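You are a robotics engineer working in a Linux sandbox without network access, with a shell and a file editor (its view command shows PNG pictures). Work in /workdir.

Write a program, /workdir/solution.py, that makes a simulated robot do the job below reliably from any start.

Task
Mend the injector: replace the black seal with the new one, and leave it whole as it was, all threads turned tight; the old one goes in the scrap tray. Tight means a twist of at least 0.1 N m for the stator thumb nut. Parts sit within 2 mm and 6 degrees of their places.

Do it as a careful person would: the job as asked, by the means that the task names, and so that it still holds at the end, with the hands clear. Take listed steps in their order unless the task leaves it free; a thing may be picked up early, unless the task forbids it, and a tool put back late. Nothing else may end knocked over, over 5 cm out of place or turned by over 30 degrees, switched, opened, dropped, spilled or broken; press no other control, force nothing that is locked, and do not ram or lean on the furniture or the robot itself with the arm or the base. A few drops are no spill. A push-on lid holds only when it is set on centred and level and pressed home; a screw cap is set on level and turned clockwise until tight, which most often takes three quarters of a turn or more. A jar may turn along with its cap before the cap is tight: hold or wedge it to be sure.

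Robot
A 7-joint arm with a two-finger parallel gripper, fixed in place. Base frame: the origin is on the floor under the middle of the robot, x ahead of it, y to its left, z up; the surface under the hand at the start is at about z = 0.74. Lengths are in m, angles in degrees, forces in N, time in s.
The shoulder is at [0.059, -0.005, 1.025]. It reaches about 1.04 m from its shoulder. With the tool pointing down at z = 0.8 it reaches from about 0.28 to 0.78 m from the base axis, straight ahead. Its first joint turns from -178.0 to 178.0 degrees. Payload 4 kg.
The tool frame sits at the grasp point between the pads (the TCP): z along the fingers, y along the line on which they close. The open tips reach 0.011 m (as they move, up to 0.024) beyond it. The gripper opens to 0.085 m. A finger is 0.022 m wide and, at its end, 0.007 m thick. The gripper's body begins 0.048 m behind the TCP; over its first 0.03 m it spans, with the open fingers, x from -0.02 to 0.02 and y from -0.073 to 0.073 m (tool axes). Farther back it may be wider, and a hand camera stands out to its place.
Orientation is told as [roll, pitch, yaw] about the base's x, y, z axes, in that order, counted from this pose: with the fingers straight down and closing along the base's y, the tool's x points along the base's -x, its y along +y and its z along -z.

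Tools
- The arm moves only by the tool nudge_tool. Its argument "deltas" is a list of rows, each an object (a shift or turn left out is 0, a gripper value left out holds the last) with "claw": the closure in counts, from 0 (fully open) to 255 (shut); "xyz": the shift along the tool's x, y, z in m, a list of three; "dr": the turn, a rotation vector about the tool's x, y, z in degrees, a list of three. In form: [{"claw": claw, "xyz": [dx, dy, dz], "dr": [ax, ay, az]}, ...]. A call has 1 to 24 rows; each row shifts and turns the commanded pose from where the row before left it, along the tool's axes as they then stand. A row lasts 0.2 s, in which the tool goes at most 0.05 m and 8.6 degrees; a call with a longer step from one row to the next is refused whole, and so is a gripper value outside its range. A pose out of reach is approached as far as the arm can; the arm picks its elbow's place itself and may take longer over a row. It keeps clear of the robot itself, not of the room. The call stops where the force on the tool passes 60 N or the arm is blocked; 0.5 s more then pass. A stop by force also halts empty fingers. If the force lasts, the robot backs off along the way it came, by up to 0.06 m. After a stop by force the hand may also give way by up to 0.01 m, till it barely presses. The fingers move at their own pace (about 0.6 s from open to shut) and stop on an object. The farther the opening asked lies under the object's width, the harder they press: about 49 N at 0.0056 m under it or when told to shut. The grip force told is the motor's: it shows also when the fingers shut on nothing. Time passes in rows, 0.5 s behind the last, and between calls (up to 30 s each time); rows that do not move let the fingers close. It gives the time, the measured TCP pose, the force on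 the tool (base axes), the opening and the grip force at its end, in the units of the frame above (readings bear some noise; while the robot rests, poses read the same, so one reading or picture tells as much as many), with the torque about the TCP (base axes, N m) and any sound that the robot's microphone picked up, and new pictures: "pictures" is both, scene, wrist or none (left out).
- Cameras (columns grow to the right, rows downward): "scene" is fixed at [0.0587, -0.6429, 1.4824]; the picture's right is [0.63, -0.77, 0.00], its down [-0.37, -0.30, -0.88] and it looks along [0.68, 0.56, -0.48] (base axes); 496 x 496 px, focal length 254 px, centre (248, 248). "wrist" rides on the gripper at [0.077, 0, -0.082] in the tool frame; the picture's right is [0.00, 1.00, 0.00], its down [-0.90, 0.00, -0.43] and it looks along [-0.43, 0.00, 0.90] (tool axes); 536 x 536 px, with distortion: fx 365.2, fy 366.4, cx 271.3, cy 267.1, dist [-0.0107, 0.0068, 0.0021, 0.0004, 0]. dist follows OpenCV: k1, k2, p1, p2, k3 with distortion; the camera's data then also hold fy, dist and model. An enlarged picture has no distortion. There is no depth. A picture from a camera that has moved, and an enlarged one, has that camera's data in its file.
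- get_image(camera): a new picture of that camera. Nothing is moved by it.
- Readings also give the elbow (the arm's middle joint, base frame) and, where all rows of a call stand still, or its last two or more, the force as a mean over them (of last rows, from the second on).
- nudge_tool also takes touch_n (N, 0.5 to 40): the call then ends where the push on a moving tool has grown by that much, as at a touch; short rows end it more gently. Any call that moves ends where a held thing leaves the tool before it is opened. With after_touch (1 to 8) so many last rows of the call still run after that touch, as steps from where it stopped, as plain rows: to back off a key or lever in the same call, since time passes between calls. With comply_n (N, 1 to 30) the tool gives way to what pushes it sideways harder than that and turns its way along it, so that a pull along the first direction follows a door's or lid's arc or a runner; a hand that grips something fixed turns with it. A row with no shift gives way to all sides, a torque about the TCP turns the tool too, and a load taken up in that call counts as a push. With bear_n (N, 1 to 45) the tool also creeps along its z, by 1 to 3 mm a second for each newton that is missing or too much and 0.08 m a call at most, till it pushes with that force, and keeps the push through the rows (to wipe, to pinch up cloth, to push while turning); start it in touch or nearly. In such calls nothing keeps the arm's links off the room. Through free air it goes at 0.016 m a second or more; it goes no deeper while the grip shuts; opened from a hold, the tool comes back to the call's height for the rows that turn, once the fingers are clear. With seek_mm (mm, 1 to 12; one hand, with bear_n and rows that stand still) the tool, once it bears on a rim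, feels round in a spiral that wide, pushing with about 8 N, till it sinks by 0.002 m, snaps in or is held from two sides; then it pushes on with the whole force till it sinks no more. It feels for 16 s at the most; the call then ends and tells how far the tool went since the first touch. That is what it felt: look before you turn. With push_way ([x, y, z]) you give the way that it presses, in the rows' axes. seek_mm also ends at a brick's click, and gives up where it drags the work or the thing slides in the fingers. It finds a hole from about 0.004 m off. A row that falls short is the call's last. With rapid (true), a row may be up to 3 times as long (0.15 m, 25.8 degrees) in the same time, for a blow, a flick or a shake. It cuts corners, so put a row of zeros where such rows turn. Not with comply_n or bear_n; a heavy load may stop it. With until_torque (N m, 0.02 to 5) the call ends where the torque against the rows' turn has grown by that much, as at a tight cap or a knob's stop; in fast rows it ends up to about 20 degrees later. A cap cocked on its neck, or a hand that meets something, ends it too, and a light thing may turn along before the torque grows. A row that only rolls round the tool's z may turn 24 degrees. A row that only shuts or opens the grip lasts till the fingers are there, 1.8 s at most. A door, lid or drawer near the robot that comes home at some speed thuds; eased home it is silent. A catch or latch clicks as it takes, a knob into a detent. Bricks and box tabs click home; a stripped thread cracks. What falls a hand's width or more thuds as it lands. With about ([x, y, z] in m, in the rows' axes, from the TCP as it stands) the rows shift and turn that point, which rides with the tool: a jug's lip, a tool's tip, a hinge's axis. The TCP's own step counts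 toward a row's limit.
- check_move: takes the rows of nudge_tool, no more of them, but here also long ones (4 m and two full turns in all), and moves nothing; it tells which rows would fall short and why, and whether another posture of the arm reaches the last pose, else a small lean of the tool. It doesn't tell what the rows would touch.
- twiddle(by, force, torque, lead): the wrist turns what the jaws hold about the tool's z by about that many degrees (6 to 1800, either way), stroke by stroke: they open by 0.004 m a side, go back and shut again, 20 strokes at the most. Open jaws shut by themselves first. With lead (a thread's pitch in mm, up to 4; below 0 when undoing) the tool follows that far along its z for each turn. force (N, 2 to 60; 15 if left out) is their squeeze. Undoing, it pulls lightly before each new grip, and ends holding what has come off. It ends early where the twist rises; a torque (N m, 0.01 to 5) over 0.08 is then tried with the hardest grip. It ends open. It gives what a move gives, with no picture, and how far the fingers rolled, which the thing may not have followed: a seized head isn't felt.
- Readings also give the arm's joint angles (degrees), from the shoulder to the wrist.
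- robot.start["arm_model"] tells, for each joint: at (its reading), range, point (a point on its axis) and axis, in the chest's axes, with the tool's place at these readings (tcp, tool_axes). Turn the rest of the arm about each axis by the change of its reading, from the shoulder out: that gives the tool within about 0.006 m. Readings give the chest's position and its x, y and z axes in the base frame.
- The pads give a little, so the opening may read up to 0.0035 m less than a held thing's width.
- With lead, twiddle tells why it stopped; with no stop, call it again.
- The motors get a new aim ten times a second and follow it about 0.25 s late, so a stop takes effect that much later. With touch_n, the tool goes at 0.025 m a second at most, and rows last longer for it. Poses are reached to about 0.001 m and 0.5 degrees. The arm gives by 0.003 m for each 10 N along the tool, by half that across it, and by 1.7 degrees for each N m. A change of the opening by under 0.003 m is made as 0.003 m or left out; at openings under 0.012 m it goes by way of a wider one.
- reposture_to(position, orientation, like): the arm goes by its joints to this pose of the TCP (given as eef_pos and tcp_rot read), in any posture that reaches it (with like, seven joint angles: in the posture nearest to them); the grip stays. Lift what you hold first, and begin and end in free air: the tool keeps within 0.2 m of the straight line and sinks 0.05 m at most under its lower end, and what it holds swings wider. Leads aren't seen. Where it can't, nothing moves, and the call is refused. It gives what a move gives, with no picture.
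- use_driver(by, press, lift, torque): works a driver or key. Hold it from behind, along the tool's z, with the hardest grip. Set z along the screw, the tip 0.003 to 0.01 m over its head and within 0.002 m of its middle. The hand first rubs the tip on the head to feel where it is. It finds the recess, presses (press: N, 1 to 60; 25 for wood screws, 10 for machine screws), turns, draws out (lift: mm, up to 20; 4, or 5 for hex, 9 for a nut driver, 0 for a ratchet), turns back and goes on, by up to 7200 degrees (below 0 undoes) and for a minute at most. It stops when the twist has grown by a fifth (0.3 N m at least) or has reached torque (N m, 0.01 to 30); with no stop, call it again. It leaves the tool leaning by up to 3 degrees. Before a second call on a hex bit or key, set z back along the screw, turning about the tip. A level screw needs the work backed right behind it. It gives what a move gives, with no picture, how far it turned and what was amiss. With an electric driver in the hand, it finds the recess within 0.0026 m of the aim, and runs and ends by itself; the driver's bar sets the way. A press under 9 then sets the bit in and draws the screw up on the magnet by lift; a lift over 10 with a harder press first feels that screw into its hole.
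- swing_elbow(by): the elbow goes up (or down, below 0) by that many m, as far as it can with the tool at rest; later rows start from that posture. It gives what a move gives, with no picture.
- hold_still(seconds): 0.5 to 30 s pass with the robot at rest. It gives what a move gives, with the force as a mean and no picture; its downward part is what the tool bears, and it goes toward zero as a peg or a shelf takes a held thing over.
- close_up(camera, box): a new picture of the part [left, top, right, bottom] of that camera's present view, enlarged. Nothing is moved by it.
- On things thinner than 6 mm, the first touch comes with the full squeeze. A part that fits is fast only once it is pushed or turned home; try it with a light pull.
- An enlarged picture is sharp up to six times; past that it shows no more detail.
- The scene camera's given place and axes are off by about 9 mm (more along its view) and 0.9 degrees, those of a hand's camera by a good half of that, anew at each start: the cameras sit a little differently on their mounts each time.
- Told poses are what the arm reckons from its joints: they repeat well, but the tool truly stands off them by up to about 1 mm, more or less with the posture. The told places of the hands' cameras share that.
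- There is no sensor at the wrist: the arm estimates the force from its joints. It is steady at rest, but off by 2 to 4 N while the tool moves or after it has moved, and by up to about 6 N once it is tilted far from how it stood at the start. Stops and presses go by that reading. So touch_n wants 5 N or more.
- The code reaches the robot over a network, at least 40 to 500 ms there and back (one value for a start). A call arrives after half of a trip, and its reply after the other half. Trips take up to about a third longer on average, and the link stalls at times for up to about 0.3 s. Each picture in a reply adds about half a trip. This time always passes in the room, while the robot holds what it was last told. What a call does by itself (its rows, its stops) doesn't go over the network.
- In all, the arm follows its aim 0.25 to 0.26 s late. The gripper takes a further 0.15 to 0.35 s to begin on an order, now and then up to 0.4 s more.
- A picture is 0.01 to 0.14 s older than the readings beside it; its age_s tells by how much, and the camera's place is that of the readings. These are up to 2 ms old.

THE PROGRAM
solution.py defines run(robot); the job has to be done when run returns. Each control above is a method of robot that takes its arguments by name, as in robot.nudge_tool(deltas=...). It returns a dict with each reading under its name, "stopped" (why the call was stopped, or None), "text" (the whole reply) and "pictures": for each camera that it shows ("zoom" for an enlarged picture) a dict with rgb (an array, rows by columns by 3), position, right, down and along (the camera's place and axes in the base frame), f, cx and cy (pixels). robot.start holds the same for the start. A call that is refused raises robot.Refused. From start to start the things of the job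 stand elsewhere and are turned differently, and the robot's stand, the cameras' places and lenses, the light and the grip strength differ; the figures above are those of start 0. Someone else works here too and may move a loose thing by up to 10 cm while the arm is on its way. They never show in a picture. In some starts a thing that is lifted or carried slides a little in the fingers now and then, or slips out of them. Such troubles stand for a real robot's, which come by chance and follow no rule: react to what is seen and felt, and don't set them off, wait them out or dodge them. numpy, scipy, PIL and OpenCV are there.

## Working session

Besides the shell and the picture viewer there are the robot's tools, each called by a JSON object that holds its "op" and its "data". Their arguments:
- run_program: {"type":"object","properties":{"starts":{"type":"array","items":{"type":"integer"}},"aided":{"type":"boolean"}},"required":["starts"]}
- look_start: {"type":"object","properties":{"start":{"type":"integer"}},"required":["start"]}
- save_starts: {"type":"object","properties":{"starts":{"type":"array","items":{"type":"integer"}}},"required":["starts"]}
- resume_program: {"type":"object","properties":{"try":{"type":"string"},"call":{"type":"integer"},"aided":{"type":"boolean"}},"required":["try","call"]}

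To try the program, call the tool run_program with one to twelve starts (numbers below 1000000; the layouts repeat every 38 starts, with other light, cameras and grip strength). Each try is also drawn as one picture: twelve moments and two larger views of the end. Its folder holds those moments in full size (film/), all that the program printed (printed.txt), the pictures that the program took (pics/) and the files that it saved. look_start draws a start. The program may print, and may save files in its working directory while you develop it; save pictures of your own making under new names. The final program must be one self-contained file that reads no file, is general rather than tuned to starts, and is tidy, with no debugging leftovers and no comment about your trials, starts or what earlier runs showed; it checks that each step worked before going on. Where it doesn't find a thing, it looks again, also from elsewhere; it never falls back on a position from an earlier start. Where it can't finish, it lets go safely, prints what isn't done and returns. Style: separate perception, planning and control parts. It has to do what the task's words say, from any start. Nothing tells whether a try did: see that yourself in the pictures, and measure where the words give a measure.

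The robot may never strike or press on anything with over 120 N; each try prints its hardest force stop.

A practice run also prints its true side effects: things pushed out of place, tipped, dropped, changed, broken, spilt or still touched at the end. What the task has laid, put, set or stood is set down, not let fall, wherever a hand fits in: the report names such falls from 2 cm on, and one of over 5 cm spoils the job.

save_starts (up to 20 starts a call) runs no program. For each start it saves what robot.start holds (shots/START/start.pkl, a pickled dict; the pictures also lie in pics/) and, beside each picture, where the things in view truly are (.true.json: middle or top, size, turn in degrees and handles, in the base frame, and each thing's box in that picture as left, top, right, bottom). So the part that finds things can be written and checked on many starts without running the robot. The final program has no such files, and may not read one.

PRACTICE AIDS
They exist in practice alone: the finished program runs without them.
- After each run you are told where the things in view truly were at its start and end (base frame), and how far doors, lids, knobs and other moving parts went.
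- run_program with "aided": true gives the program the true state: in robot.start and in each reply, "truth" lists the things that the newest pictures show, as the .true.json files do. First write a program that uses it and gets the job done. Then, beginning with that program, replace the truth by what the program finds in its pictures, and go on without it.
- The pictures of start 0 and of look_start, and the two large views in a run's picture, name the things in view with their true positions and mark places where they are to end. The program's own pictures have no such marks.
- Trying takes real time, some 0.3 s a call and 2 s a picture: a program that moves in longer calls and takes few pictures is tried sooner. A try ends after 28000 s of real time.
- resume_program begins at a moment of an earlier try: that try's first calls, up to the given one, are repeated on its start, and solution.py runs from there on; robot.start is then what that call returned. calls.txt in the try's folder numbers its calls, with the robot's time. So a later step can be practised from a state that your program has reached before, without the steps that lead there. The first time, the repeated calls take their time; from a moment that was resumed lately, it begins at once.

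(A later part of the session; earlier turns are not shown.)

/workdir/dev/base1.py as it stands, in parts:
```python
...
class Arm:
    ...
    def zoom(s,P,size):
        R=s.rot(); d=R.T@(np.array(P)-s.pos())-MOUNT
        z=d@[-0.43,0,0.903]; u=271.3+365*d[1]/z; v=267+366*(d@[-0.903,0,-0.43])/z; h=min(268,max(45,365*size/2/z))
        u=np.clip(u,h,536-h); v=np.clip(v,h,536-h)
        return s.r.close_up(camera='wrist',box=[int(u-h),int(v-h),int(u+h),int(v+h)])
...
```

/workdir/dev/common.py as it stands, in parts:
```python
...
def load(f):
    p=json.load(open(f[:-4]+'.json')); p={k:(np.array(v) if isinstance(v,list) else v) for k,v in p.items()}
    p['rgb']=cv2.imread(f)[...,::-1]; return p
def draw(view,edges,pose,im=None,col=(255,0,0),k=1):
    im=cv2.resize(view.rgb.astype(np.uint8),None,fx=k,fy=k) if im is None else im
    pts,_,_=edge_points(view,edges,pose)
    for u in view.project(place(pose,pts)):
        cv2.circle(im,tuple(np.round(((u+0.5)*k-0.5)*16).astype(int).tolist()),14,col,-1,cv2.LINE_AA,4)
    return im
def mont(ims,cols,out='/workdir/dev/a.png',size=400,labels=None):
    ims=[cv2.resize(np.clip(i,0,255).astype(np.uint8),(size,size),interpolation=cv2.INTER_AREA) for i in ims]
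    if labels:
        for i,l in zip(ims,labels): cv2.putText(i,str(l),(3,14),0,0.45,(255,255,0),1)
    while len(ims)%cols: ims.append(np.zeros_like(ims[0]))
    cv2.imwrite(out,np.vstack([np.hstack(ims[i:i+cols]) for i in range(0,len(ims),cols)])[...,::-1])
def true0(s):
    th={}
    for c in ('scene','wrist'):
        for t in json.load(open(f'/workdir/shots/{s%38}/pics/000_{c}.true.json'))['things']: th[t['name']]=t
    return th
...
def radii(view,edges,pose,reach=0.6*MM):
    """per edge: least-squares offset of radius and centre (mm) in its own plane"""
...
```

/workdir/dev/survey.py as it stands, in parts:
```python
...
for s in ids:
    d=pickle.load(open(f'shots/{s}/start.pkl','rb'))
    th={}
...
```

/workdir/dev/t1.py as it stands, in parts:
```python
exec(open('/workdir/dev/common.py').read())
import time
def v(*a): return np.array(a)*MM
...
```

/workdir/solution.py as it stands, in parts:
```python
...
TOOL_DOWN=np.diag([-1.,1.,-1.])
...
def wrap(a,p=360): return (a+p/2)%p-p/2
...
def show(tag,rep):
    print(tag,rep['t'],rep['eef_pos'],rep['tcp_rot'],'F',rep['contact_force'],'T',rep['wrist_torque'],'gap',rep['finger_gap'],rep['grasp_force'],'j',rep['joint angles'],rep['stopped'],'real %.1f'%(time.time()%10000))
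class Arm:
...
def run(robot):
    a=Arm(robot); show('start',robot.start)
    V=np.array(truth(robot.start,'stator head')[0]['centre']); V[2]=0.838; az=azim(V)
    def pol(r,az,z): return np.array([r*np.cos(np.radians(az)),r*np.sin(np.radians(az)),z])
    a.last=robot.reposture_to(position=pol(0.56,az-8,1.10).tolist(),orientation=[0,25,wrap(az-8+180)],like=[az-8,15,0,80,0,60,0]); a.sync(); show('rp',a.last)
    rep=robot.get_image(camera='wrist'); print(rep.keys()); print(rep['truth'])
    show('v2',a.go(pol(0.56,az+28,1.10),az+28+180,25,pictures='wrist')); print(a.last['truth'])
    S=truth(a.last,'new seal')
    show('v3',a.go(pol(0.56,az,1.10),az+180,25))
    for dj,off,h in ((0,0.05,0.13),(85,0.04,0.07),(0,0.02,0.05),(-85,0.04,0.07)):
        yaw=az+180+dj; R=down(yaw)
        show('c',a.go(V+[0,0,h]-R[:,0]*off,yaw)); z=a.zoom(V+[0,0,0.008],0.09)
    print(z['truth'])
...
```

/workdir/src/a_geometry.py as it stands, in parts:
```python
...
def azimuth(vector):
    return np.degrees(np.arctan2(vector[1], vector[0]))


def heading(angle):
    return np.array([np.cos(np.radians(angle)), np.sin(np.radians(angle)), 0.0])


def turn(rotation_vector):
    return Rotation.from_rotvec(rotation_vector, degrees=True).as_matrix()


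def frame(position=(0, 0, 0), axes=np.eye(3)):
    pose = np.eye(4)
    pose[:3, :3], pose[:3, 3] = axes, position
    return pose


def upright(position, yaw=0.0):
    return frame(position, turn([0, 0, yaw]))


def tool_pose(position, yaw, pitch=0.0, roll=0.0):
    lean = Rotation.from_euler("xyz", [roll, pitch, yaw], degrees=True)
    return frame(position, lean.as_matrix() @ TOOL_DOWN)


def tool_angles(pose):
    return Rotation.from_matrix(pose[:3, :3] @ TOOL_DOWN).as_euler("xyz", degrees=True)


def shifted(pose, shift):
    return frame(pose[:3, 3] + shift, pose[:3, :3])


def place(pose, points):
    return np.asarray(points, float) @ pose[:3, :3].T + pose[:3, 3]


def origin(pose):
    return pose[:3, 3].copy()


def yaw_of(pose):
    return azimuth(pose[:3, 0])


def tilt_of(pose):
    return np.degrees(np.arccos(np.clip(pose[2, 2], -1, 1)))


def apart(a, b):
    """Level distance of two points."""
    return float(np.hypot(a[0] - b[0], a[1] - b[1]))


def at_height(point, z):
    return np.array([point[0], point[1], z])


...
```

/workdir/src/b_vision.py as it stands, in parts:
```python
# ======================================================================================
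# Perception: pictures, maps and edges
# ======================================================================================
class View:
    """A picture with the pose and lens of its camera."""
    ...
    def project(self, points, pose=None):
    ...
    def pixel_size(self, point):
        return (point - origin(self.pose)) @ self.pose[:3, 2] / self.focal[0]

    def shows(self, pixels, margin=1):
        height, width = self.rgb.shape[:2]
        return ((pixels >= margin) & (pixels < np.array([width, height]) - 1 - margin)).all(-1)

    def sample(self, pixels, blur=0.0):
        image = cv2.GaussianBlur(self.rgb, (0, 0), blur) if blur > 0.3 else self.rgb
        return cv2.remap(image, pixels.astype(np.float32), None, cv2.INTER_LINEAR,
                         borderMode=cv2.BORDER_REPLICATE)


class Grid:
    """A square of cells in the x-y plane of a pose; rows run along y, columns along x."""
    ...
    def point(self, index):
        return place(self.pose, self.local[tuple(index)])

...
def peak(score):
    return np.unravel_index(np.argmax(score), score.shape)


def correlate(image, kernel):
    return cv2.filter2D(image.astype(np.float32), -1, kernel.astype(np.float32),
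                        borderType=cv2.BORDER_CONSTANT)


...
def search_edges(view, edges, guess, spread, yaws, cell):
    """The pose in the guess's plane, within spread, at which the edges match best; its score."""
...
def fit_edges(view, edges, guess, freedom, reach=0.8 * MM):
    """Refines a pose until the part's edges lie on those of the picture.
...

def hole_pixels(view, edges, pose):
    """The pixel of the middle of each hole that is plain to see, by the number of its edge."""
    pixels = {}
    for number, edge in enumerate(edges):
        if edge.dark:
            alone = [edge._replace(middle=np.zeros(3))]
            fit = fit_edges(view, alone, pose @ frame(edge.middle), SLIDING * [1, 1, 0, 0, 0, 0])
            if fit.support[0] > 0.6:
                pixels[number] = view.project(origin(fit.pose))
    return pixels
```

```bash
cd /workdir; sed -i 's/1.8\*MM/2.0*MM/; s/2.65\*MM/2.8*MM/' dev/t1.py; cat >> dev/t1.py <<'E'
E2=[Edge(v(x,0,9),2*MM,True) for x in (-8,8)]+[Edge(v(0,0,9),12.5*MM),Edge(v(0,0,0),12.5*MM,False,True)]
ims=[]
for s in (1,7,14,36):
    T=true0(s)['new seal']; guess=upright([*T['centre'][:2],0.755])
    fs=sorted(glob.glob(f'runs/008_start{s}/pics/*zoom.png'))[4:6]
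    for f in fs:
        view=View(load(f),corrs[s]); p,sc=search_edges(view,E2,guess,0.008,np.arange(0,180,5),0.25*MM)
        fit=fit_edges(view,E2,p,FLOATING); print(s,round(sc,2),origin(fit.pose)*1000,round(yaw_of(fit.pose),1),round(tilt_of(fit.pose),1),fit.support,radii(view,E2,fit.pose)[:,:2].ravel())
        ims.append(draw(view,E2,fit.pose))
mont(ims,4)
E
sed -i 's/^ims=\[\]$/ims=[]; corrs=globals().get("corrs",{})/; s/^    r=least_squares(res.*/&; corrs[s]=frame(r.x[:3]*MM,turn(r.x[3:6]))/' dev/t1.py;  python3 dev/t1.py | grep -v '^ \[\|^\[\['
```

```text
1 [0.77 0.56 0.47] [194.036 608.644 808.315] 134.0 0.6 [1.    1.    1.    1.    1.    1.    0.866] 6 1.96
1 [0.81 0.53 0.33] [197.895 611.317 809.11 ] 133.96 0.81 [1.    1.    1.    1.    1.    1.    0.865] 6 2.01
1 [0.74 0.49 0.36] [193.882 609.466 809.147] 134.08 0.58 [1.    1.    1.    1.    1.    1.    0.806] 6 1.69
1 [0.78 0.55 0.35] [191.337 613.513 809.012] 134.05 0.63 [1.    1.    1.    1.    0.997 1.    0.87 ] 6 1.6
  cal [  1.835   3.28  -10.151   0.593  -0.717   0.279 194.717 612.633 133.509   0.997   0.997  -0.491] rms 0.5301028168879125 [0.194, 0.611, 0.827] -46.0
7 [0.69 0.79 0.63] [609.312 357.611 818.85 ] 151.59 0.2 [1.    1.    1.    1.    1.    1.    0.831] 6 1.68
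7 [0.62 0.79 0.54] [605.249 356.481 818.672] 151.57 0.31 [1.    1.    1.    1.    1.    1.    0.873] 6 1.87
7 [0.53 0.78 0.5 ] [609.592 357.093 818.952] 151.54 0.21 [1.    1.    1.    0.964 1.    1.    0.805] 6 1.74
7 [0.59 0.78 0.55] [610.668 353.179 818.872] 151.58 0.26 [1.    1.    1.    1.    1.    1.    0.868] 6 1.89
  cal [  1.301   3.146   1.534   0.131  -0.064   0.609 607.787 354.615 150.973   0.994   0.994  -0.599] rms 0.23377391077015702 [0.607, 0.356, 0.827] -29.0
14 [0.65 0.8  0.66] [ 598.186 -343.784  820.384] 34.19 0.28 [1.    1.    1.    1.    1.    1.    0.862] 6 1.77
14 [0.57 0.81 0.58] [ 599.092 -343.62   820.241] 34.12 0.32 [1.   1.   1.   1.   1.   1.   0.83] 6 2.11
14 [0.52 0.81 0.52] [ 598.531 -344.071  820.394] 34.19 0.33 [1.    1.    1.    1.    1.    1.    0.781] 6 1.82
14 [0.54 0.79 0.6 ] [ 597.927 -343.174  820.445] 34.12 0.28 [1.   1.   1.   1.   1.   1.   0.84] 6 2.08
  cal [  -0.652    0.436   -0.067    0.133    0.003    0.064  598.581 -343.335   34.075    1.006    1.006   -0.414] rms 0.10732665738727923 [0.599, -0.344, 0.827] -146.0
36 [0.74 0.82 0.61] [714.195 264.8   817.646] 177.32 0.39 [1.    1.    1.    1.    1.    1.    0.843] 6 2.02
36 [0.67 0.81 0.52] [711.396 269.965 817.786] 177.27 0.36 [1.    1.    1.    1.    1.    0.988 0.86 ] 6 2.23
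36 [0.63 0.81 0.49] [714.554 265.324 817.728] 177.32 0.36 [1.    1.    1.    1.    1.    1.    0.868] 6 2.14
36 [0.65 0.8  0.53] [709.731 261.78  817.727] 177.34 0.35 [1.    1.    1.    1.    1.    1.    0.809] 6 2.15
  cal [ -1.528   4.673  -1.379   0.095  -0.198  -0.138 710.219 265.961 177.339   1.009   1.009  -0.384] rms 0.20408842978781605 [0.71, 0.267, 0.827] -2.0
1 0.89 [-154.604  528.507  754.609] 101.1 0.3 [1.    1.    0.987 1.   ] [ 2.027 -7.983  2.025  7.991 12.5   -0.    12.484  0.018]
1 0.71 [-154.538  528.969  755.193] 100.9 3.1 [1.    0.974 0.735 0.913] [ 2.035 -8.001  2.039  7.987 12.493 -0.003 12.419  0.107]
7 0.88 [362.006 494.329 754.392] 46.3 0.2 [1.    1.    0.987 1.   ] [ 2.016 -7.988  2.009  7.978 12.505  0.009 12.472  0.026]
7 0.69 [362.201 494.411 754.228] 46.2 2.0 [1.    1.    0.766 0.808] [ 2.031 -8.01   2.037  7.976 12.495 -0.002 12.366  0.169]
14 0.9 [516.327  69.766 756.259] 9.7 0.1 [1.    1.    0.987 1.   ] [ 2.027 -7.99   2.026  7.987 12.5    0.002 12.476  0.025]
14 0.74 [516.26   71.129 756.25 ] 10.2 1.3 [1.    0.999 0.709 0.92 ] [ 2.04  -8.01   2.036  7.991 12.494 -0.    12.481  0.022]
36 0.87 [416.806 422.403 756.899] 42.4 0.1 [1.    1.    0.987 1.   ] [ 2.039 -7.993  2.039  7.983 12.498  0.001 12.473  0.028]
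36 0.7 [417.037 422.573 757.306] 41.9 0.1 [1.    1.    0.74  0.996] [ 2.043 -8.013  2.049  7.981 12.494 -0.005 12.471  0.043]
```

```bash
cd /workdir; python3 - <<'E'
s=open('src/b_vision.py').read()
s=s[:s.index('\n\ndef hole_pixels')]
open('src/b_vision.py','w').write(s)
E
cat > src/c_bench.py <<'E'


# ======================================================================================
# Perception: the bench and the large things on it
# ======================================================================================

UNSEEN, BARE, DARK, RED, OTHER = range(5)
Slab = namedtuple("Slab", "name colour size height")
VALVE_PLATE = Slab("valve", DARK, (0.13, 0.10), 0.012)
SEAL_BOARD = Slab("seal board", DARK, (0.09, 0.09), 0.008)
SCRAP_TRAY = Slab("scrap tray", RED, (0.11, 0.09), 0.018)


def colour_classes(image):
    """Sorts colours into the bench's green, the plates' dark grey, the tray's red and others."""
    red, green, blue = np.moveaxis(image + 4.0, -1, 0)
    bare = (green > 0.985 * red) & (green > 1.22 * blue) & (green > 45)
    level = np.median(green[bare]) if bare.any() else 160.0
    classes = np.full(green.shape, OTHER, np.uint8)
    classes[(green < 0.55 * level) & (green < 1.3 * blue) & (red < 1.45 * blue)] = DARK
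    classes[bare] = BARE
    classes[(red > 1.9 * green) & (red > 1.9 * blue) & (red > 60)] = RED
    return classes


def past_fingers(view, points):
    """Which points the hand's camera sees without the open fingers in the way."""
    local = place(inverse(view.told), points)
    sideways, low = local[..., 0] / local[..., 2], local[..., 1] / local[..., 2]
    return (low < 0.115) | ((np.abs(sideways) < 0.26) & (low < 0.55))


class BenchMap:
    """What lies where on the bench; later pictures overwrite earlier ones."""

    def __init__(self, middle=(0.3, 0.15), half=0.85, cell=3 * MM):
        self.grid = Grid(upright([middle[0], middle[1], BENCH_Z]), half, cell)
        self.classes = np.full(self.grid.local.shape[:2], UNSEEN, np.uint8)

    def add(self, view, from_hand=True, height=0.010):
        points = self.grid.points(height)
        pixels = view.project(points)
        image = view.sample(pixels, 0.8)
        covered = view.shows(pixels) & (past_fingers(view, points) if from_hand else True)
        self.classes[covered] = colour_classes(image[covered])

    def share(self, kind, kernel):
        return correlate(self.classes == kind, kernel / kernel.sum())

    def find(self, slab, near=None, spread=0.16, least=0.62):
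        """The pose of a rectangle of that colour with bare bench around it, or None."""
        cell, count = self.grid.cell, int(0.11 / self.grid.cell)
        x, y = np.meshgrid(*[np.arange(-count, count + 1) * cell] * 2)
        points = self.grid.points()
        allowed = np.hypot(points[..., 0], points[..., 1]) < 0.95
        if near is not None:
            allowed &= np.linalg.norm(points[..., :2] - near[:2], axis=-1) < spread
        best_score, best_pose = least, None
        for yaw in range(0, 90 if slab.size[0] == slab.size[1] else 180, 10):
            c, s, _ = heading(yaw)
            outside = np.maximum(np.abs(c * x + s * y) - slab.size[0] / 2,
                                 np.abs(c * y - s * x) - slab.size[1] / 2)
            inner = (outside < -2 * MM) & (outside > -16 * MM)
            outer = (outside > 4 * MM) & (outside < 18 * MM)
            score = self.share(slab.colour, inner) * (
                0.4 + 0.6 * self.share(BARE, outer) - 0.6 * self.share(slab.colour, outer)) * allowed
            index = peak(score)
            if score[index] > best_score:
                best_score, best_pose = score[index], upright(self.grid.point(index), yaw)
        self.score = best_score
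        return best_pose

    def clearance(self):
        """For each cell, how far it is to anything but bare bench."""
        taken = ndimage.binary_opening(self.classes != BARE, np.ones((2, 2)))
        return ndimage.distance_transform_edt(~taken) * self.grid.cell
E
cat > dev/t2.py <<'E'
exec(open('/workdir/dev/common.py').read())
import time
PAL=np.array([[0,0,0],[120,200,120],[60,60,200],[255,0,0],[230,230,230]],np.uint8)
ims=[]
for s in range(38):
    d=pickle.load(open(f'shots/{s}/start.pkl','rb')); T=true0(s); m=BenchMap(cell=5*MM); m.add(View(d['pictures']['scene']),False); o=[]
    for slab,n in ((VALVE_PLATE,'valve stand'),(SCRAP_TRAY,'scrap'),(SEAL_BOARD,'new seal')):
        p=m.find(slab,least=0.1); t=T.get(n); t=None if t is None else t.get('centre',t.get('top'))
        o.append('%.2f/%s'%(m.score,'?' if t is None or p is None else int(apart(origin(p),t)*1000)))
    print(s,o,end='; ' if s%3<2 else '\n')
for s in (1,7,14,36):
    T=true0(s); m=BenchMap(); t0=time.time()
    for f in sorted(glob.glob(f'runs/008_start{s}/pics/*wrist.png'))[1:3]:
        m.add(View(load(f))); o=[]
        for slab,n in ((VALVE_PLATE,'valve stand'),(SCRAP_TRAY,'scrap'),(SEAL_BOARD,'new seal')):
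            p=m.find(slab,least=0.1); t=T.get(n); t=t.get('centre',t.get('top'))
            o.append('%.2f/%s'%(m.score,'?' if t is None or p is None else int(apart(origin(p),t)*1000)))
        print(s,o,round(time.time()-t0,1))
    ims.append(PAL[m.classes][::-1])
mont(ims,4,size=480)
E
python3 dev/t2.py
```

```text
0 ['0.50/12', '0.57/16', '0.48/?']; 1 ['0.71/11', '0.64/5', '0.50/382']; 2 ['0.50/5', '0.59/25', '0.53/?']
3 ['0.63/11', '0.89/14', '0.57/302']; 4 ['0.90/7', '0.88/7', '0.67/375']; 5 ['0.73/14', '0.80/16', '0.67/323']
6 ['0.77/20', '0.89/20', '0.62/352']; 7 ['0.72/24', '0.77/20', '0.65/15']; 8 ['0.69/12', '0.89/11', '0.55/13']
9 ['0.57/26', '0.44/57', '0.67/356']; 10 ['0.67/13', '0.86/11', '0.65/418']; 11 ['0.51/13', '0.80/10', '0.51/465']
12 ['0.55/10', '0.62/16', '0.66/358']; 13 ['0.36/7', '0.74/5', '0.63/13']; 14 ['0.51/8', '0.74/6', '0.61/430']
15 ['0.68/13', '0.81/14', '0.69/11']; 16 ['0.64/11', '0.88/14', '0.72/12']; 17 ['0.59/11', '0.65/6', '0.61/361']
18 ['0.70/7', '0.86/9', '0.62/331']; 19 ['0.66/22', '0.75/21', '0.69/407']; 20 ['0.58/27', '0.45/32', '0.59/397']
21 ['0.46/27', '0.57/13', '0.61/?']; 22 ['0.66/17', '0.50/18', '0.59/?']; 23 ['0.54/7', '0.82/14', '0.66/388']
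24 ['0.59/14', '0.85/9', '0.65/13']; 25 ['0.72/13', '0.89/11', '0.56/12']; 26 ['0.85/7', '0.79/4', '0.49/441']
27 ['0.39/19', '0.46/11', '0.45/?']; 28 ['0.68/11', '0.81/15', '0.65/8']; 29 ['0.48/27', '0.40/6', '0.59/?']
30 ['0.60/9', '0.83/11', '0.60/2']; 31 ['0.60/16', '0.40/24', '0.52/?']; 32 ['0.88/4', '0.83/5', '0.57/275']
33 ['0.70/10', '0.87/15', '0.57/16']; 34 ['0.49/19', '0.53/18', '0.62/373']; 35 ['0.68/32', '0.83/25', '0.52/26']
36 ['0.64/12', '0.50/22', '0.56/324']; 37 ['0.74/12', '0.88/8', '0.73/3']; 1 ['0.87/1', '0.14/90', '0.58/371'] 8.9
1 ['0.91/1', '0.75/1', '0.67/2'] 17.6
7 ['0.77/6', '0.35/6', '0.43/305'] 8.1
7 ['0.88/5', '0.51/6', '0.77/1'] 16.2
14 ['0.83/2', '0.10/?', '0.55/427'] 8.1
14 ['0.78/4', '0.66/10', '0.60/418'] 16.7
36 ['0.73/7', '0.88/5', '0.51/321'] 9.3
36 ['0.72/5', '0.90/8', '0.73/3'] 18.6
```

View /workdir/dev/a.png

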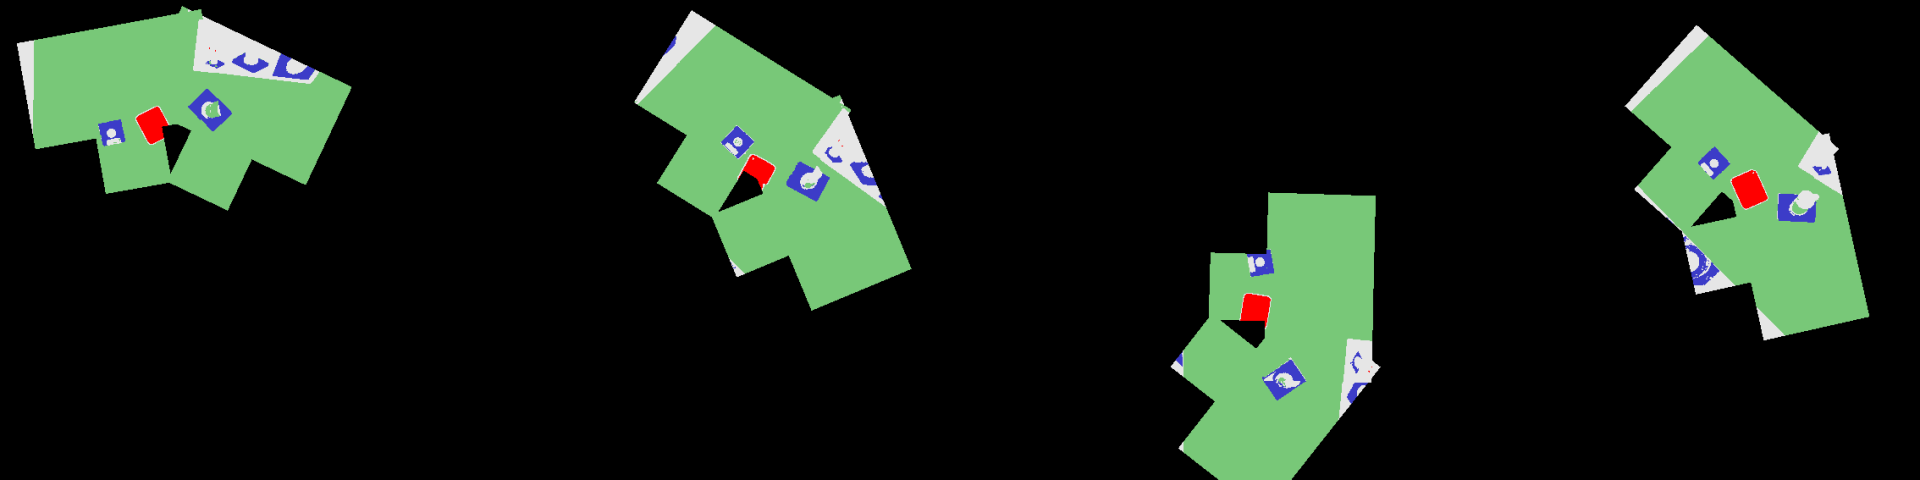

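```bash
cd /workdir; df -h . | tail -1; python3 - <<'E'
s=open('src/c_bench.py').read()
a=s.index('    def share(self'); b=s.index('    def clearance')
s=s[:a]+'''    def find(self, slab, near=None, spread=0.16, avoid=None, least=0.55):
        """The pose of a rectangle of that colour with bare bench around it, or None."""
        points = self.grid.points()
        allowed = (np.hypot(points[..., 0], points[..., 1]) < 0.95) & (self.classes != UNSEEN)
        if near is not None:
            allowed &= np.linalg.norm(points[..., :2] - near[:2], axis=-1) < spread
        if avoid is not None:
            allowed &= np.linalg.norm(points[..., :2] - avoid[:2], axis=-1) > 0.08
        if not allowed.any():
            return None
        count = int(0.11 / self.grid.cell)
        window = tuple(slice(max(0, i.min() - count), i.max() + count) for i in np.nonzero(allowed))
        coloured, bare = self.classes[window] == slab.colour, self.classes[window] == BARE
        x, y = np.meshgrid(*[np.arange(-count, count + 1) * self.grid.cell] * 2)
        best_score, best_pose = least, None
        for yaw in range(0, 90 if slab.size[0] == slab.size[1] else 180, 10):
            c, s, _ = heading(yaw)
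            outside = np.maximum(np.abs(c * x + s * y) - slab.size[0] / 2,
                                 np.abs(c * y - s * x) - slab.size[1] / 2)
            inner = (outside < -2 * MM) & (outside > -16 * MM)
            outer = (outside > 4 * MM) & (outside < 18 * MM)
            score = correlate(coloured, inner / inner.sum()) * allowed[window] * (
                0.4 + 0.6 * correlate(1.0 * bare - coloured, outer / outer.sum()))
            index = peak(score)
            if score[index] > best_score:
                best_score, best_pose = score[index], upright(points[window][index], yaw)
        return best_pose

'''+s[b:]
s=s.replace('''"name colour size height")''','''"name colour size")''').replace(', 0.012)',')').replace(', 0.008)',')').replace(', 0.018)',')').replace('cell=3 * MM','cell=4 * MM')
open('src/c_bench.py','w').write(s)
E
cat > src/d_parts.py <<'E'


# ======================================================================================
# Perception: the parts of the valve
# ======================================================================================

def mm(*values):
    return np.array(values, float) * MM


def rim(radius, z, near=False):
    return Edge(mm(0, 0, z), radius * MM, False, near)


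def holes(radius, z, *places):
    return [Edge(mm(x, y, z), radius * MM, True) for x, y in places]


# A part's frame lies in the middle of its underside, with x along the line of its holes.
# foot: its lowest point; tips: how high up its side the fingertips end; keyed: its turn matters.
Part = namedtuple("Part", "name edges width height foot tips keyed")
STUD_PLACES = [(-21, 0), (21, 0)]
PORTS = holes(2.0, 18, (5.3, 5.3), (5.3, -5.3), (-5.3, 5.3), (-5.3, -5.3))
SEAL_EDGES = holes(2.0, 9, (-8, 0), (8, 0)) + [rim(12.5, 9), rim(12.5, 0, near=True)]

HEAD = Part("stator head", PORTS + holes(3.0, 15, *STUD_PLACES) + [rim(27.5, 15)],
            55 * MM, 18 * MM, -3 * MM, 4 * MM, True)
RING = Part("stator ring", holes(3.0, 18, *STUD_PLACES) + [rim(27.5, 18), rim(27.5, 0, near=True)],
            55 * MM, 18 * MM, 0.0, 5 * MM, True)
NEW_SEAL = Part("new seal", SEAL_EDGES, 25 * MM, 9 * MM, 0.0, 0.5 * MM, True)
OLD_SEAL = NEW_SEAL._replace(name="black seal")
NUT = Part("thumb nut", holes(2.8, 22, (0, 0)) + [rim(8.3, 21)], 17 * MM, 22 * MM, 0.0, 10 * MM, False)
WHOLE_VALVE = Part("valve", PORTS + holes(2.8, 37, *STUD_PLACES) + [rim(27.5, 15)],
                   55 * MM, 37 * MM, 0.0, 0.0, True)

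# Heights over the top of the valve's body, where the stand's frame lies.
BODY_Z = BENCH_Z + 62 * MM
RING_SEAT, SEAL_SEAT, HEAD_SEAT, NUT_SEAT = mm(0, 8, 18, 33)
STUD_TOP, PIN_TOP = mm(41, 14)
PEDESTAL_Z = BENCH_Z + 15 * MM


def locate(view, part, guess, spread, freedom=STANDING, yaw_spread=90, heights=(0.0,)):
    """The pose of an upright part near the guess, or None if the picture doesn't show it."""
    cell = max(0.25 * MM, spread / 90, 0.9 * view.pixel_size(origin(guess)))
    yaws = np.arange(-yaw_spread, yaw_spread + 0.1, 3.0) if part.keyed else [0.0]
    tries = [search_edges(view, part.edges, guess @ frame(z * UP), spread, yaws, cell) for z in heights]
    pose, score = max(tries, key=lambda found: found[1])
    fit = fit_edges(view, part.edges, pose, freedom * [1, 1, 1, 1, 1, part.keyed], max(0.8 * MM, 2 * cell))
    note("locate", view, part, guess, score, fit)
    return fit.pose if score > 0.35 and fit.support.mean() > 0.45 else None


def calibrate_camera(sightings, height):
    """The true place of the camera on its mount, from views of one upright thing.

    Each sighting is a view and the thing's pose as fitted in it. Returns the correction
    to the told camera pose, the thing's pose, and the largest remaining miss.
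    """
    marks = mm([25, 0, 15], [-25, 0, 15], [0, 25, 15], [0, -25, 15])
    first = sightings[0][1]
    seen = []
    for view, pose in sightings:
        half_turns = round(wrap(yaw_of(pose) - yaw_of(first)) / 180)
        seen.append((view.told, place(inverse(view.pose) @ pose @ upright([0, 0, 0], 180 * half_turns), marks)))

    def unpack(x):
        return frame(x[:3] * MM, turn(x[3:6])), upright(origin(first) + x[6:9] * MM, yaw_of(first) + x[9])

    def misses(x):
        correction, thing = unpack(x)
        return np.array([place(told @ correction, local) - place(thing, marks) for told, local in seen]) / MM

    def costs(x):
        return np.r_[misses(x).ravel() / 0.3, x[:3] / 6, x[3:6] / 0.6, (unpack(x)[1][2, 3] - height) / (0.7 * MM)]

    best = least_squares(costs, np.zeros(10)).x
    return *unpack(best), np.abs(misses(best)).max() * MM
E
cat > src/e_planning.py <<'E'


# ======================================================================================
# Planning
# ======================================================================================

def tip_reach(gap):
    """How far the fingertips reach beyond the TCP at an opening."""
    return np.sqrt(0.0571 ** 2 - (0.0376 - (FULL_GAP - gap) / 2) ** 2) - 0.0331


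def easy_yaw(point):
    """The tool's yaw that leaves the wrist in the middle of its range."""
    return azimuth(point) + 180


def nearest_yaw(yaw, point):
    """Of a yaw and its opposite, the one that suits the wrist better."""
    return easy_yaw(point) + wrap(yaw - easy_yaw(point), 180)


def viewpoint(point, yaw, height=0.05, ahead=0.02):
    """An upright tool pose that far over a point, with the point that far towards the camera."""
    return tool_pose(point + height * UP + ahead * heading(yaw), yaw)


def overlook(point, distance, inward=0.0):
    """A tool pose whose camera looks straight down on a point from that distance."""
    yaw = easy_yaw(point)
    leaning = tool_pose([0, 0, 0], yaw, 25)
    camera = point + distance * UP + inward * heading(yaw)
    return shifted(leaning, camera - place(leaning, CAMERA_MOUNT))


def grip_pose(part, pose, yaw):
    return tool_pose(origin(pose) + (part.tips + tip_reach(part.width)) * UP, yaw)


def parking_spot(bench, valve, taken):
    """A bare, well reachable place on the bench near the valve, or None."""
    points = bench.grid.points()
    room = bench.clearance()
    for other in taken:
        room = np.minimum(room, np.linalg.norm(points[..., :2] - other[:2], axis=-1) - 0.035)
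    reach = np.hypot(points[..., 0], points[..., 1])
    way = np.linalg.norm(points[..., :2] - valve[:2], axis=-1)
    cost = way + 2 * np.maximum(0.09 - room, 0) + 1.5 * np.maximum(np.abs(reach - 0.56) - 0.08, 0)
    cost[(room < 0.06) | (way < 0.14) | (reach < 0.38) | (reach > 0.74)] = np.inf
    index = peak(-cost)
    return points[index] if np.isfinite(cost[index]) else None
E
cat > src/f_control.py <<'E'


# ======================================================================================
# Control
# ======================================================================================

ROWS_PER_CALL = 24
ROLL_PER_ROW = 23.8


def claw_for(gap):
    return int(np.clip(round(255 * (1 - gap / FULL_GAP)), 0, 255))


def roll_rows(angle, per_row=ROLL_PER_ROW):
    """Rows that roll the tool about its z; above 0 is clockwise as seen from above."""
    count = int(np.ceil(abs(angle) / per_row))
    return [{"dr": [0, 0, angle / count]}] * count


def plunge_row(depth):
    return {"xyz": [0, 0, float(depth)]}


class Arm:
    """Moves the tool and keeps track of the pose that is commanded."""

    def __init__(self, robot):
        self.robot = robot
        self.adopt(robot.start)

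    def adopt(self, reading):
        self.reading = reading
        self.aim = self.pose
        return reading

    @property
    def pose(self):
        roll, pitch, yaw = self.reading["tcp_rot"]
        return tool_pose(self.reading["eef_pos"], yaw, pitch, roll)

    @property
    def gap(self):
        return self.reading["finger_gap"]

    @property
    def wrist(self):
        return self.reading["joint angles"][6]

    def send(self, rows, **options):
        """Runs the rows; returns why they were stopped, or None."""
        for first in range(0, len(rows), ROWS_PER_CALL):
            batch = rows[first:first + ROWS_PER_CALL]
            self.reading = self.robot.nudge_tool(deltas=batch, **options)
            before = self.aim
            for row in batch:
                self.aim = self.aim @ frame(row.get("xyz", [0, 0, 0]), turn(row.get("dr", [0, 0, 0])))
            stopped = self.reading["stopped"]
            if stopped:
                way = origin(self.aim) - origin(before)
                if "row's line" in stopped and np.linalg.norm(way) > 0.1 * MM:
                    done = (origin(self.pose) - origin(before)) @ way / (way @ way)
                    self.aim = shifted(self.aim, (done - 1) * way)
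                else:
                    self.aim = self.pose
                return stopped
        return None

    def rows_to(self, target, step):
        """Rows along a straight line, turning the way that keeps the wrist within its range."""
        start, angles = origin(self.aim), tool_angles(self.aim)
        change = wrap(tool_angles(target) - angles)
        wrist = self.wrist - wrap(azimuth(origin(target)) - azimuth(start))
        if abs(wrist + change[2]) > 185:
            change[2] -= 360 * np.sign(wrist + change[2])
        shift = origin(target) - start
        count = int(np.ceil(max(np.linalg.norm(shift) / step, np.abs(change).sum() / 8.4, 1)))
        rows, last = [], self.aim
        for share in np.arange(1, count + 1) / count:
            roll, pitch, yaw = angles + share * change
            pose = tool_pose(start + share * shift, yaw, pitch, roll)
            hop = inverse(last) @ pose
            rows.append({"xyz": origin(hop).tolist(),
                         "dr": Rotation.from_matrix(hop[:3, :3]).as_rotvec(degrees=True).tolist()})
            last = pose
        return rows

    def move(self, target, step=0.035, gap=None, **options):
        rows = self.rows_to(target, step)
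        if gap is not None:
            rows[0]["claw"] = claw_for(gap)
        return self.send(rows, **options)

    def rise(self, distance, step=0.02, **options):
        return self.move(shifted(self.aim, distance * UP), step, **options)

    def travel(self, target, height, gap=None):
        """Goes to a pose by way of a safe height."""
        if self.aim[2, 3] < height - 2 * MM:
            self.rise(height - self.aim[2, 3])
        over = shifted(target, max(0.0, height - target[2, 3]) * UP)
        stopped = self.move(over, gap=gap)
        if not stopped and over[2, 3] > target[2, 3]:
            stopped = self.move(target, 0.02)
        return stopped

    def settle(self, target, tolerance=0.25 * MM, tries=7):
        """Corrects the command until the tool stands at the target, in free air."""
        for _ in range(tries):
            miss = origin(target) - origin(self.pose)
            if np.hypot(*miss[:2]) < tolerance and abs(miss[2]) < 1 * MM:
                break
            gain = 1.0 if np.linalg.norm(miss) > 2 * MM else 0.6
            self.move(frame(origin(self.aim) + gain * miss, target[:3, :3]), 0.01)

    def lower(self, distance, force=7.0):
        """Goes straight down by at most that distance; tells whether it touched something."""
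        return bool(self.rise(-distance, 0.004, touch_n=force))

    def grip(self, gap):
        self.send([{"claw": claw_for(gap)}])

    def holds(self, part):
        return part.width - 4 * MM < self.gap < part.width + 2.5 * MM

    def reposture(self, target):
        like = [azimuth(origin(target)), 15, 0, 85, 0, 55, 0]
        self.adopt(self.robot.reposture_to(position=origin(target).tolist(),
                                           orientation=tool_angles(target).tolist(), like=like))


class Camera:
    """Takes pictures with the hand's camera, in the same frame as the arm's readings."""

    def __init__(self, robot, arm):
        self.robot, self.arm = robot, arm
        self.correction = np.eye(4)
        self.lens = robot.start["pictures"]["wrist"]
        self.mount = inverse(arm.pose) @ View(self.lens).told
        self.mount[:3, 3] = CAMERA_MOUNT
        self.offsets = []

    def view_of(self, picture):
        self.offsets.append(picture["position"] - place(self.arm.pose, CAMERA_MOUNT))
        return View(picture, self.correction, np.median(self.offsets[-15:], axis=0))

    def wide(self):
        return self.view_of(self.robot.get_image(camera="wrist")["pictures"]["wrist"])

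    def zoom(self, point, size):
        """An enlarged view of a square of that size around a point."""
        whole, pose = View(self.lens), self.arm.pose @ self.mount @ self.correction
        height, width = whole.rgb.shape[:2]
        depth = (point - origin(pose)) @ pose[:3, 2]
        half = np.clip(whole.focal[0] * size / 2 / depth, width / 12, min(width, height) / 2)
        u, v = np.clip(whole.project(point, pose), half, [width - half, height - half])
        box = [int(u - half), int(v - half), int(u + half), int(v + half)]
        return self.view_of(self.robot.close_up(camera="wrist", box=box)["pictures"]["zoom"])

    def tool_in(self, view):
        """The tool's pose at the moment of a picture."""
        pose = self.arm.pose
        return shifted(pose, origin(view.told) - place(pose, CAMERA_MOUNT))
E
cat > src/g_job.py <<'E'


# ======================================================================================
# The job
# ======================================================================================

CLEAR_Z = BODY_Z + NUT_SEAT + NUT.height + 8 * MM
STROKE = 305.0


class Job:
    def __init__(self, robot):
        self.robot = robot
        self.arm = Arm(robot)
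        self.camera = Camera(robot, self.arm)
        self.bench = BenchMap()
        self.things = {}
        self.parked = {}
        self.stand = None
        self.held = None
        self.turned = []

    def overlook(self, point):
        self.arm.travel(overlook(at_height(point, BENCH_Z), 0.44, 0.09), 1.0, FULL_GAP)
        self.bench.add(self.camera.wide())

    def survey(self):
        glimpse = BenchMap(cell=5 * MM)
        glimpse.add(View(self.robot.start["pictures"]["scene"]), from_hand=False)
        valve = origin(glimpse.find(VALVE_PLATE, least=0.3))
        tray = origin(glimpse.find(SCRAP_TRAY, least=0.3))
        board = origin(glimpse.find(SEAL_BOARD, avoid=valve, least=0.3))
        self.arm.reposture(overlook((tray + board) / 2, 0.44, 0.09))
        self.bench.add(self.camera.wide())
        self.overlook(heading(azimuth(valve)) * 0.5)
        self.overlook(valve)
        self.things[VALVE_PLATE] = self.bench.find(VALVE_PLATE)
        self.things[SCRAP_TRAY] = self.bench.find(SCRAP_TRAY)
        self.things[SEAL_BOARD] = self.bench.find(SEAL_BOARD, avoid=origin(self.things[VALVE_PLATE]))
        print("things", [origin(p) for p in self.things.values()])

    def calibrate(self):
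        plate = self.things[VALVE_PLATE]
        pose = upright(at_height(origin(plate), BODY_Z + HEAD_SEAT), yaw_of(plate))
        sightings = []
        for swing in (None, 80, 0, -80):
            top = place(pose, 25 * MM * UP)
            if swing is None:
                self.arm.move(overlook(top, 0.17))
            else:
                self.arm.move(viewpoint(top, easy_yaw(top) + swing, 0.06, 0.035))
            view = self.camera.zoom(top, 0.12 if swing is None else 0.09)
            pose = locate(view, WHOLE_VALVE, pose, 0.025 if swing is None else 0.014, FLOATING,
                          24 if swing is None else 6, mm(-8, 0, 8) if swing is None else (0,))
            sightings.append((view, pose))
            pose = upright(origin(pose), yaw_of(pose))
        self.camera.correction, head, miss = calibrate_camera(sightings, BODY_Z + HEAD_SEAT)
        self.stand = head @ frame(-HEAD_SEAT * UP)
        print("calibrated", origin(self.camera.correction) / MM, origin(self.stand) / MM, yaw_of(self.stand), miss / MM)

    def sight(self, part, guess, yaw, spread=0.006, **options):
        top = place(guess, part.height * UP)
        self.arm.travel(viewpoint(top, yaw), CLEAR_Z + 0.03, part.width + 0.016)
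        view = self.camera.zoom(top, part.width + 2 * spread + 0.012)
        pose = locate(view, part, guess, spread, **options)
        print("sight", part.name, None if pose is None else (origin(pose) - origin(guess)) / MM)
        return guess if pose is None else pose

    def grasp(self, part, pose, yaw, gap):
        target = grip_pose(part, pose, yaw)
        over = shifted(target, (part.height - part.tips + 4 * MM) * UP)
        self.arm.move(over, gap=gap)
        self.arm.settle(over, 0.5 * MM)
        if self.arm.lower(over[2, 3] - target[2, 3], 9):
            print("touched on the way down")
        self.arm.settle(target, 0.5 * MM, 3)
        self.held = inverse(self.arm.pose) @ pose
        self.held[1, 3] = 0.0

    def inspect(self, part):
        guess = self.arm.pose @ self.held
        view = self.camera.zoom(place(guess, 0.6 * part.height * UP), part.width + 0.022)
        guess = self.camera.tool_in(view) @ self.held
        pose = locate(view, part, guess, 0.004, FLOATING, 9)
        if pose is not None:
            change = inverse(guess) @ pose
            print("in hand", part.name, origin(change) / MM, yaw_of(change), tilt_of(change), self.arm.gap)
            return inverse(self.camera.tool_in(view)) @ pose
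        print("in hand not seen", part.name, self.arm.gap)

    def stud(self, side, height):
        return self.stand @ frame([side * 21 * MM, 0, height])

    def unscrew(self, side):
        arm = self.arm
        nut = self.stud(side, NUT_SEAT)
        nut = self.sight(NUT, nut, easy_yaw(origin(nut)))
        yaw = easy_yaw(origin(nut)) - STROKE / 2
        arm.move(tool_pose(origin(grip_pose(NUT, nut, yaw)) + 0.02 * UP, yaw + 60))
        self.grasp(NUT, nut, yaw, 0.026)
        for stroke in range(20):
            level = arm.pose[2, 3]
            arm.send([{"claw": 255}, plunge_row(-4 * MM)] + roll_rows(-STROKE))
            rise = arm.pose[2, 3] - level
            print("stroke", stroke, rise / MM)
            if rise > 2.6 * MM:
                level = arm.pose[2, 3]
                arm.rise(4 * MM)
                if arm.pose[2, 3] - level > 2.5 * MM:
                    break
                arm.rise(-4 * MM)
            arm.send([plunge_row(3.4 * MM), {"claw": claw_for(0.025)}] + roll_rows(STROKE))
        self.turned.append(stroke + 1)
        self.held = frame([0, 0, tip_reach(NUT.width) + NUT.tips], TOOL_DOWN)

    def park(self, part, key):
        arm = self.arm
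        spot = parking_spot(self.bench, origin(self.stand), [origin(p) for p in self.parked.values()])
        reach = self.held[2, 3] - part.foot
        arm.rise(CLEAR_Z + reach - arm.aim[2, 3], 0.006)
        self.inspect(part)
        yaw = easy_yaw(spot) + (wrap(tool_angles(arm.aim)[2] - easy_yaw(origin(arm.aim))) if part.keyed else 0)
        arm.travel(tool_pose(spot + (reach + 0.012) * UP, yaw), CLEAR_Z + reach)
        self.inspect(part)
        touched = arm.lower(0.022, 6)
        pose = arm.pose @ self.held
        print("parked", key, touched, origin(pose) / MM, arm.gap)
        self.parked[key] = upright(at_height(origin(pose), BENCH_Z - part.foot), yaw_of(pose))
        arm.grip(part.width + 0.014)
        arm.rise(0.04)

    def take(self, part, guess, across=0.0):
        yaw = nearest_yaw(yaw_of(guess) + 90 + across, origin(guess)) if part.keyed else easy_yaw(origin(guess))
        pose = self.sight(part, guess, yaw)
        if part.keyed:
            yaw += wrap(yaw_of(pose) - yaw_of(guess), 180)
        self.grasp(part, pose, yaw, part.width + 0.014)
        self.arm.grip(0)
        print("took", part.name, self.arm.gap)

    def look_around(self, height):
        top = place(self.stand, height * UP)
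        for swing, ahead in ((0, 0.02), (90, 0.06)):
            self.arm.travel(viewpoint(top, nearest_yaw(yaw_of(self.stand) + swing, top), 0.09, ahead), CLEAR_Z + 0.03)
            self.camera.zoom(top, 0.08)

    def fit(self, part, seat, entry):
        arm = self.arm
        reach = self.held[2, 3] - part.foot
        arm.rise(0.02, 0.005)
        self.inspect(part)
        if part.keyed:
            options = [seat @ upright([0, 0, 0], half) for half in (0, 180)]
            seat = min(options, key=lambda p: abs(wrap(tool_angles(p @ inverse(self.held))[2] - easy_yaw(origin(p)))))
            yaw = tool_angles(seat @ inverse(self.held))[2]
        else:
            yaw = easy_yaw(origin(seat)) + STROKE / 2
            arm.travel(viewpoint(at_height(origin(seat), CLEAR_Z + reach), yaw - STROKE / 2, 0, 0.06), CLEAR_Z + reach)
            self.camera.zoom(place(self.stand, 0.03 * UP), 0.08)
        arm.travel(viewpoint(at_height(origin(seat), CLEAR_Z + reach), yaw, 0, 0.06 if part.keyed else 0), CLEAR_Z + reach)
        if part.keyed:
            self.camera.zoom(place(self.stand, 0.02 * UP), 0.08)
        seen = self.inspect(part)
        if part.keyed and seen is not None:
            self.held = seen
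        target = seat @ inverse(self.held) if part.keyed else tool_pose(origin(seat) + reach * UP + self.held[0, 3] * heading(yaw), yaw)
        over = shifted(target, (entry + 3 * MM) * UP)
        arm.travel(over, arm.aim[2, 3])
        arm.settle(over)
        self.camera.zoom(origin(seat) + (entry + 0.005) * UP, part.width + 0.03)
        for attempt in range(3):
            touched = arm.lower(arm.aim[2, 3] - target[2, 3] + 8 * MM, 9 if part.keyed else 6)
            short = arm.pose[2, 3] - target[2, 3]
            print("fit", part.name, touched, (origin(arm.pose) - origin(target)) / MM, arm.reading["contact_force"])
            if short < 1.5 * MM or not part.keyed:
                break
            arm.adopt(self.robot.nudge_tool(deltas=[{}] * 3, bear_n=12, seek_mm=3))
            print(arm.reading["text"][-300:], (origin(arm.pose) - origin(target)) / MM)
        self.camera.zoom(origin(seat) + 0.01 * UP, part.width + 0.03)
        if part.keyed:
            arm.lower(0.016, 20)
            print("pressed", (origin(arm.pose) - origin(target)) / MM)
            arm.grip(part.width + 0.014)
            arm.rise(0.03)

    def screw(self):
        arm = self.arm
        for stroke in range(16):
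            level = arm.pose[2, 3]
            stopped = arm.send([{"claw": 255}, plunge_row(3 * MM)])
            before = arm.aim
            stopped = arm.send(roll_rows(STROKE), until_torque=0.3)
            print("screw", stroke, (arm.pose[2, 3] - level) / MM, stopped, arm.reading["wrist_torque"])
            if stopped:
                self.robot.hold_still(seconds=1)
                arm.grip(0.025)
                arm.adopt(self.robot.twiddle(by=200, torque=0.2, lead=0.7))
                print(arm.reading["text"][-250:])
                break
            if stroke < 2:
                level = arm.pose[2, 3]
                arm.rise(7 * MM)
                print("pull", (arm.pose[2, 3] - level) / MM)
                arm.rise(-7 * MM)
            arm.send([plunge_row(-2.4 * MM), {"claw": claw_for(0.025)}] + roll_rows(-STROKE))
            if stroke % 4 == 0:
                self.camera.zoom(origin(arm.pose) - 0.02 * UP, 0.05)
        arm.rise(0.03)

    def steps(self):
        def old_seal():
            self.look_around(0.015)
            true = [t for t in TRUTH if t["name"] == "black seal"][0]
            self.pins = wrap(true["yaw"] + 90 - yaw_of(self.stand), 180)
            print("old seal", true, self.pins)
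            pose = upright(place(self.stand, SEAL_SEAT * UP), true["yaw"] + 90)
            self.take(OLD_SEAL, pose, -90 - self.pins)
            self.arm.rise(0.008, 0.002)
            self.arm.rise(CLEAR_Z + 0.025 - self.arm.aim[2, 3], 0.01)
            self.inspect(OLD_SEAL)
            tray = origin(self.things[SCRAP_TRAY])
            self.arm.travel(tool_pose(at_height(tray, CLEAR_Z + 0.025), easy_yaw(tray)), CLEAR_Z + 0.025)
            self.camera.wide()
            self.arm.rise(-0.1)
            self.arm.lower(0.04, 6)
            self.arm.grip(0.035)
            self.arm.rise(0.08)
            self.camera.wide()
            self.look_around(0.015)

        def new_seal():
            board = self.things[SEAL_BOARD]
            guess = upright(at_height(origin(board), PEDESTAL_Z))
            pose = self.sight(NEW_SEAL, guess, easy_yaw(origin(guess)), 0.02)
            self.take(NEW_SEAL, pose, -90 - self.pins)
            self.fit(NEW_SEAL, self.stand @ upright(SEAL_SEAT * UP, self.pins), PIN_TOP - SEAL_SEAT + 2 * MM)

        def off(part, seat):
            self.look_around(0.03)
            self.take(part, self.stand @ frame(seat * UP))
            self.park(part, part.name)

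        def on(part, seat):
            self.look_around(0.02)
            self.take(part, self.parked[part.name])
            self.fit(part, self.stand @ frame(seat * UP), STUD_TOP - seat)

        def nut_on(side):
            self.take(NUT, self.parked[side])
            self.fit(NUT, self.stud(side, NUT_SEAT), STUD_TOP - NUT_SEAT)
            self.screw()
            self.look_around(0.04)

        return [self.survey, self.calibrate,
                lambda: self.unscrew(1), lambda: self.park(NUT, 1),
                lambda: self.unscrew(-1), lambda: self.park(NUT, -1),
                lambda: off(HEAD, HEAD_SEAT), lambda: off(RING, RING_SEAT), old_seal, new_seal,
                lambda: on(RING, RING_SEAT), lambda: on(HEAD, HEAD_SEAT), lambda: nut_on(1)]
E
cat > src/z_dev.py <<'E'


import builtins, inspect, json, pickle, time, traceback
np.set_printoptions(precision=2, suppress=True, linewidth=200)
TRUTH = []
LOG = open("log.txt", "w", buffering=1)
CALLS = open("trace.jsonl", "w", buffering=1)
NOTES = open("notes.pkl", "wb")
COUNT = {"calls": 0, "pics": 2, "t": 0, "t0": time.time()}

def print(*a):
    a = [round(float(x), 2) if isinstance(x, (float, np.floating)) and abs(x) > 0.1 else round(float(x), 4) if isinstance(x, (float, np.floating)) else x for x in a]
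    builtins.print("c%d p%d t%.0f r%.0f" % (COUNT["calls"], COUNT["pics"] - 1, COUNT["t"], time.time() - COUNT["t0"]), *a, file=LOG)

def note(kind, view, part, guess, score, fit):
    pickle.dump(dict(kind=kind, pic=COUNT["pics"] - 1, cam=view.pose, part=part.name, guess=guess, score=score, pose=fit.pose, support=fit.support, by=inspect.stack()[2].function, truth=list(TRUTH)), NOTES); NOTES.flush()
    print("   ", kind, part.name, score, fit.support)

class Proxy:
    def __init__(self, robot):
        self._r = robot; self.start = robot.start; self.Refused = robot.Refused
    def __getattr__(self, name):
        def call(**kw):
            rep = getattr(self._r, name)(**kw)
            COUNT["calls"] += 1; COUNT["pics"] += len(rep.get("pictures") or {}); COUNT["t"] = rep.get("t", COUNT["t"])
            if rep.get("pictures") and "truth" in rep: TRUTH[:] = rep["truth"]
            rows = kw.pop("deltas", None)
            rec = {k: v for k, v in rep.items() if k not in ("pictures", "text", "chest position", "chest axes", "elbow") and (k != "truth" or rep.get("pictures"))}
            rec.update(n=COUNT["calls"], call=name, kw=kw, rows=rows and [len(rows), rows[0]], pic=COUNT["pics"] - 1 if rep.get("pictures") else None,
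                       by=[f.function for f in inspect.stack()[1:6]], real=round(time.time() - COUNT["t0"], 1))
            CALLS.write(json.dumps(rec, default=lambda o: np.asarray(o).tolist()) + "\n")
            return rep
        return call

def run(robot):
    job = Job(Proxy(robot))
    try:
        for k, step in enumerate(job.steps()[:LIMIT]):
            print("=== step", k)
            step()
            state = {a: b for a, b in vars(job).items() if a not in ("robot", "arm", "camera", "things")}
            pickle.dump((COUNT["calls"], {a: b for a, b in state.items() if a != "bench"}, job.camera.correction, job.camera.offsets, job.arm.aim), open("state%d.pkl" % k, "wb"))
    except Exception:
        print(traceback.format_exc()); builtins.print(traceback.format_exc()[-300:])
E
cat > build.sh <<'E'
#!/bin/bash
cd /workdir; cat src/[a-y]_*.py > solution.py
if [ "$1" != final ]; then cat src/z_dev.py >> solution.py; echo "$1" >> solution.py; fi
python3 -c "import ast;ast.parse(open('solution.py').read())"
E
chmod +x build.sh; ./build.sh "LIMIT=2"
```

```text
/dev/vda        252G  1.6G   80G   2% /
```

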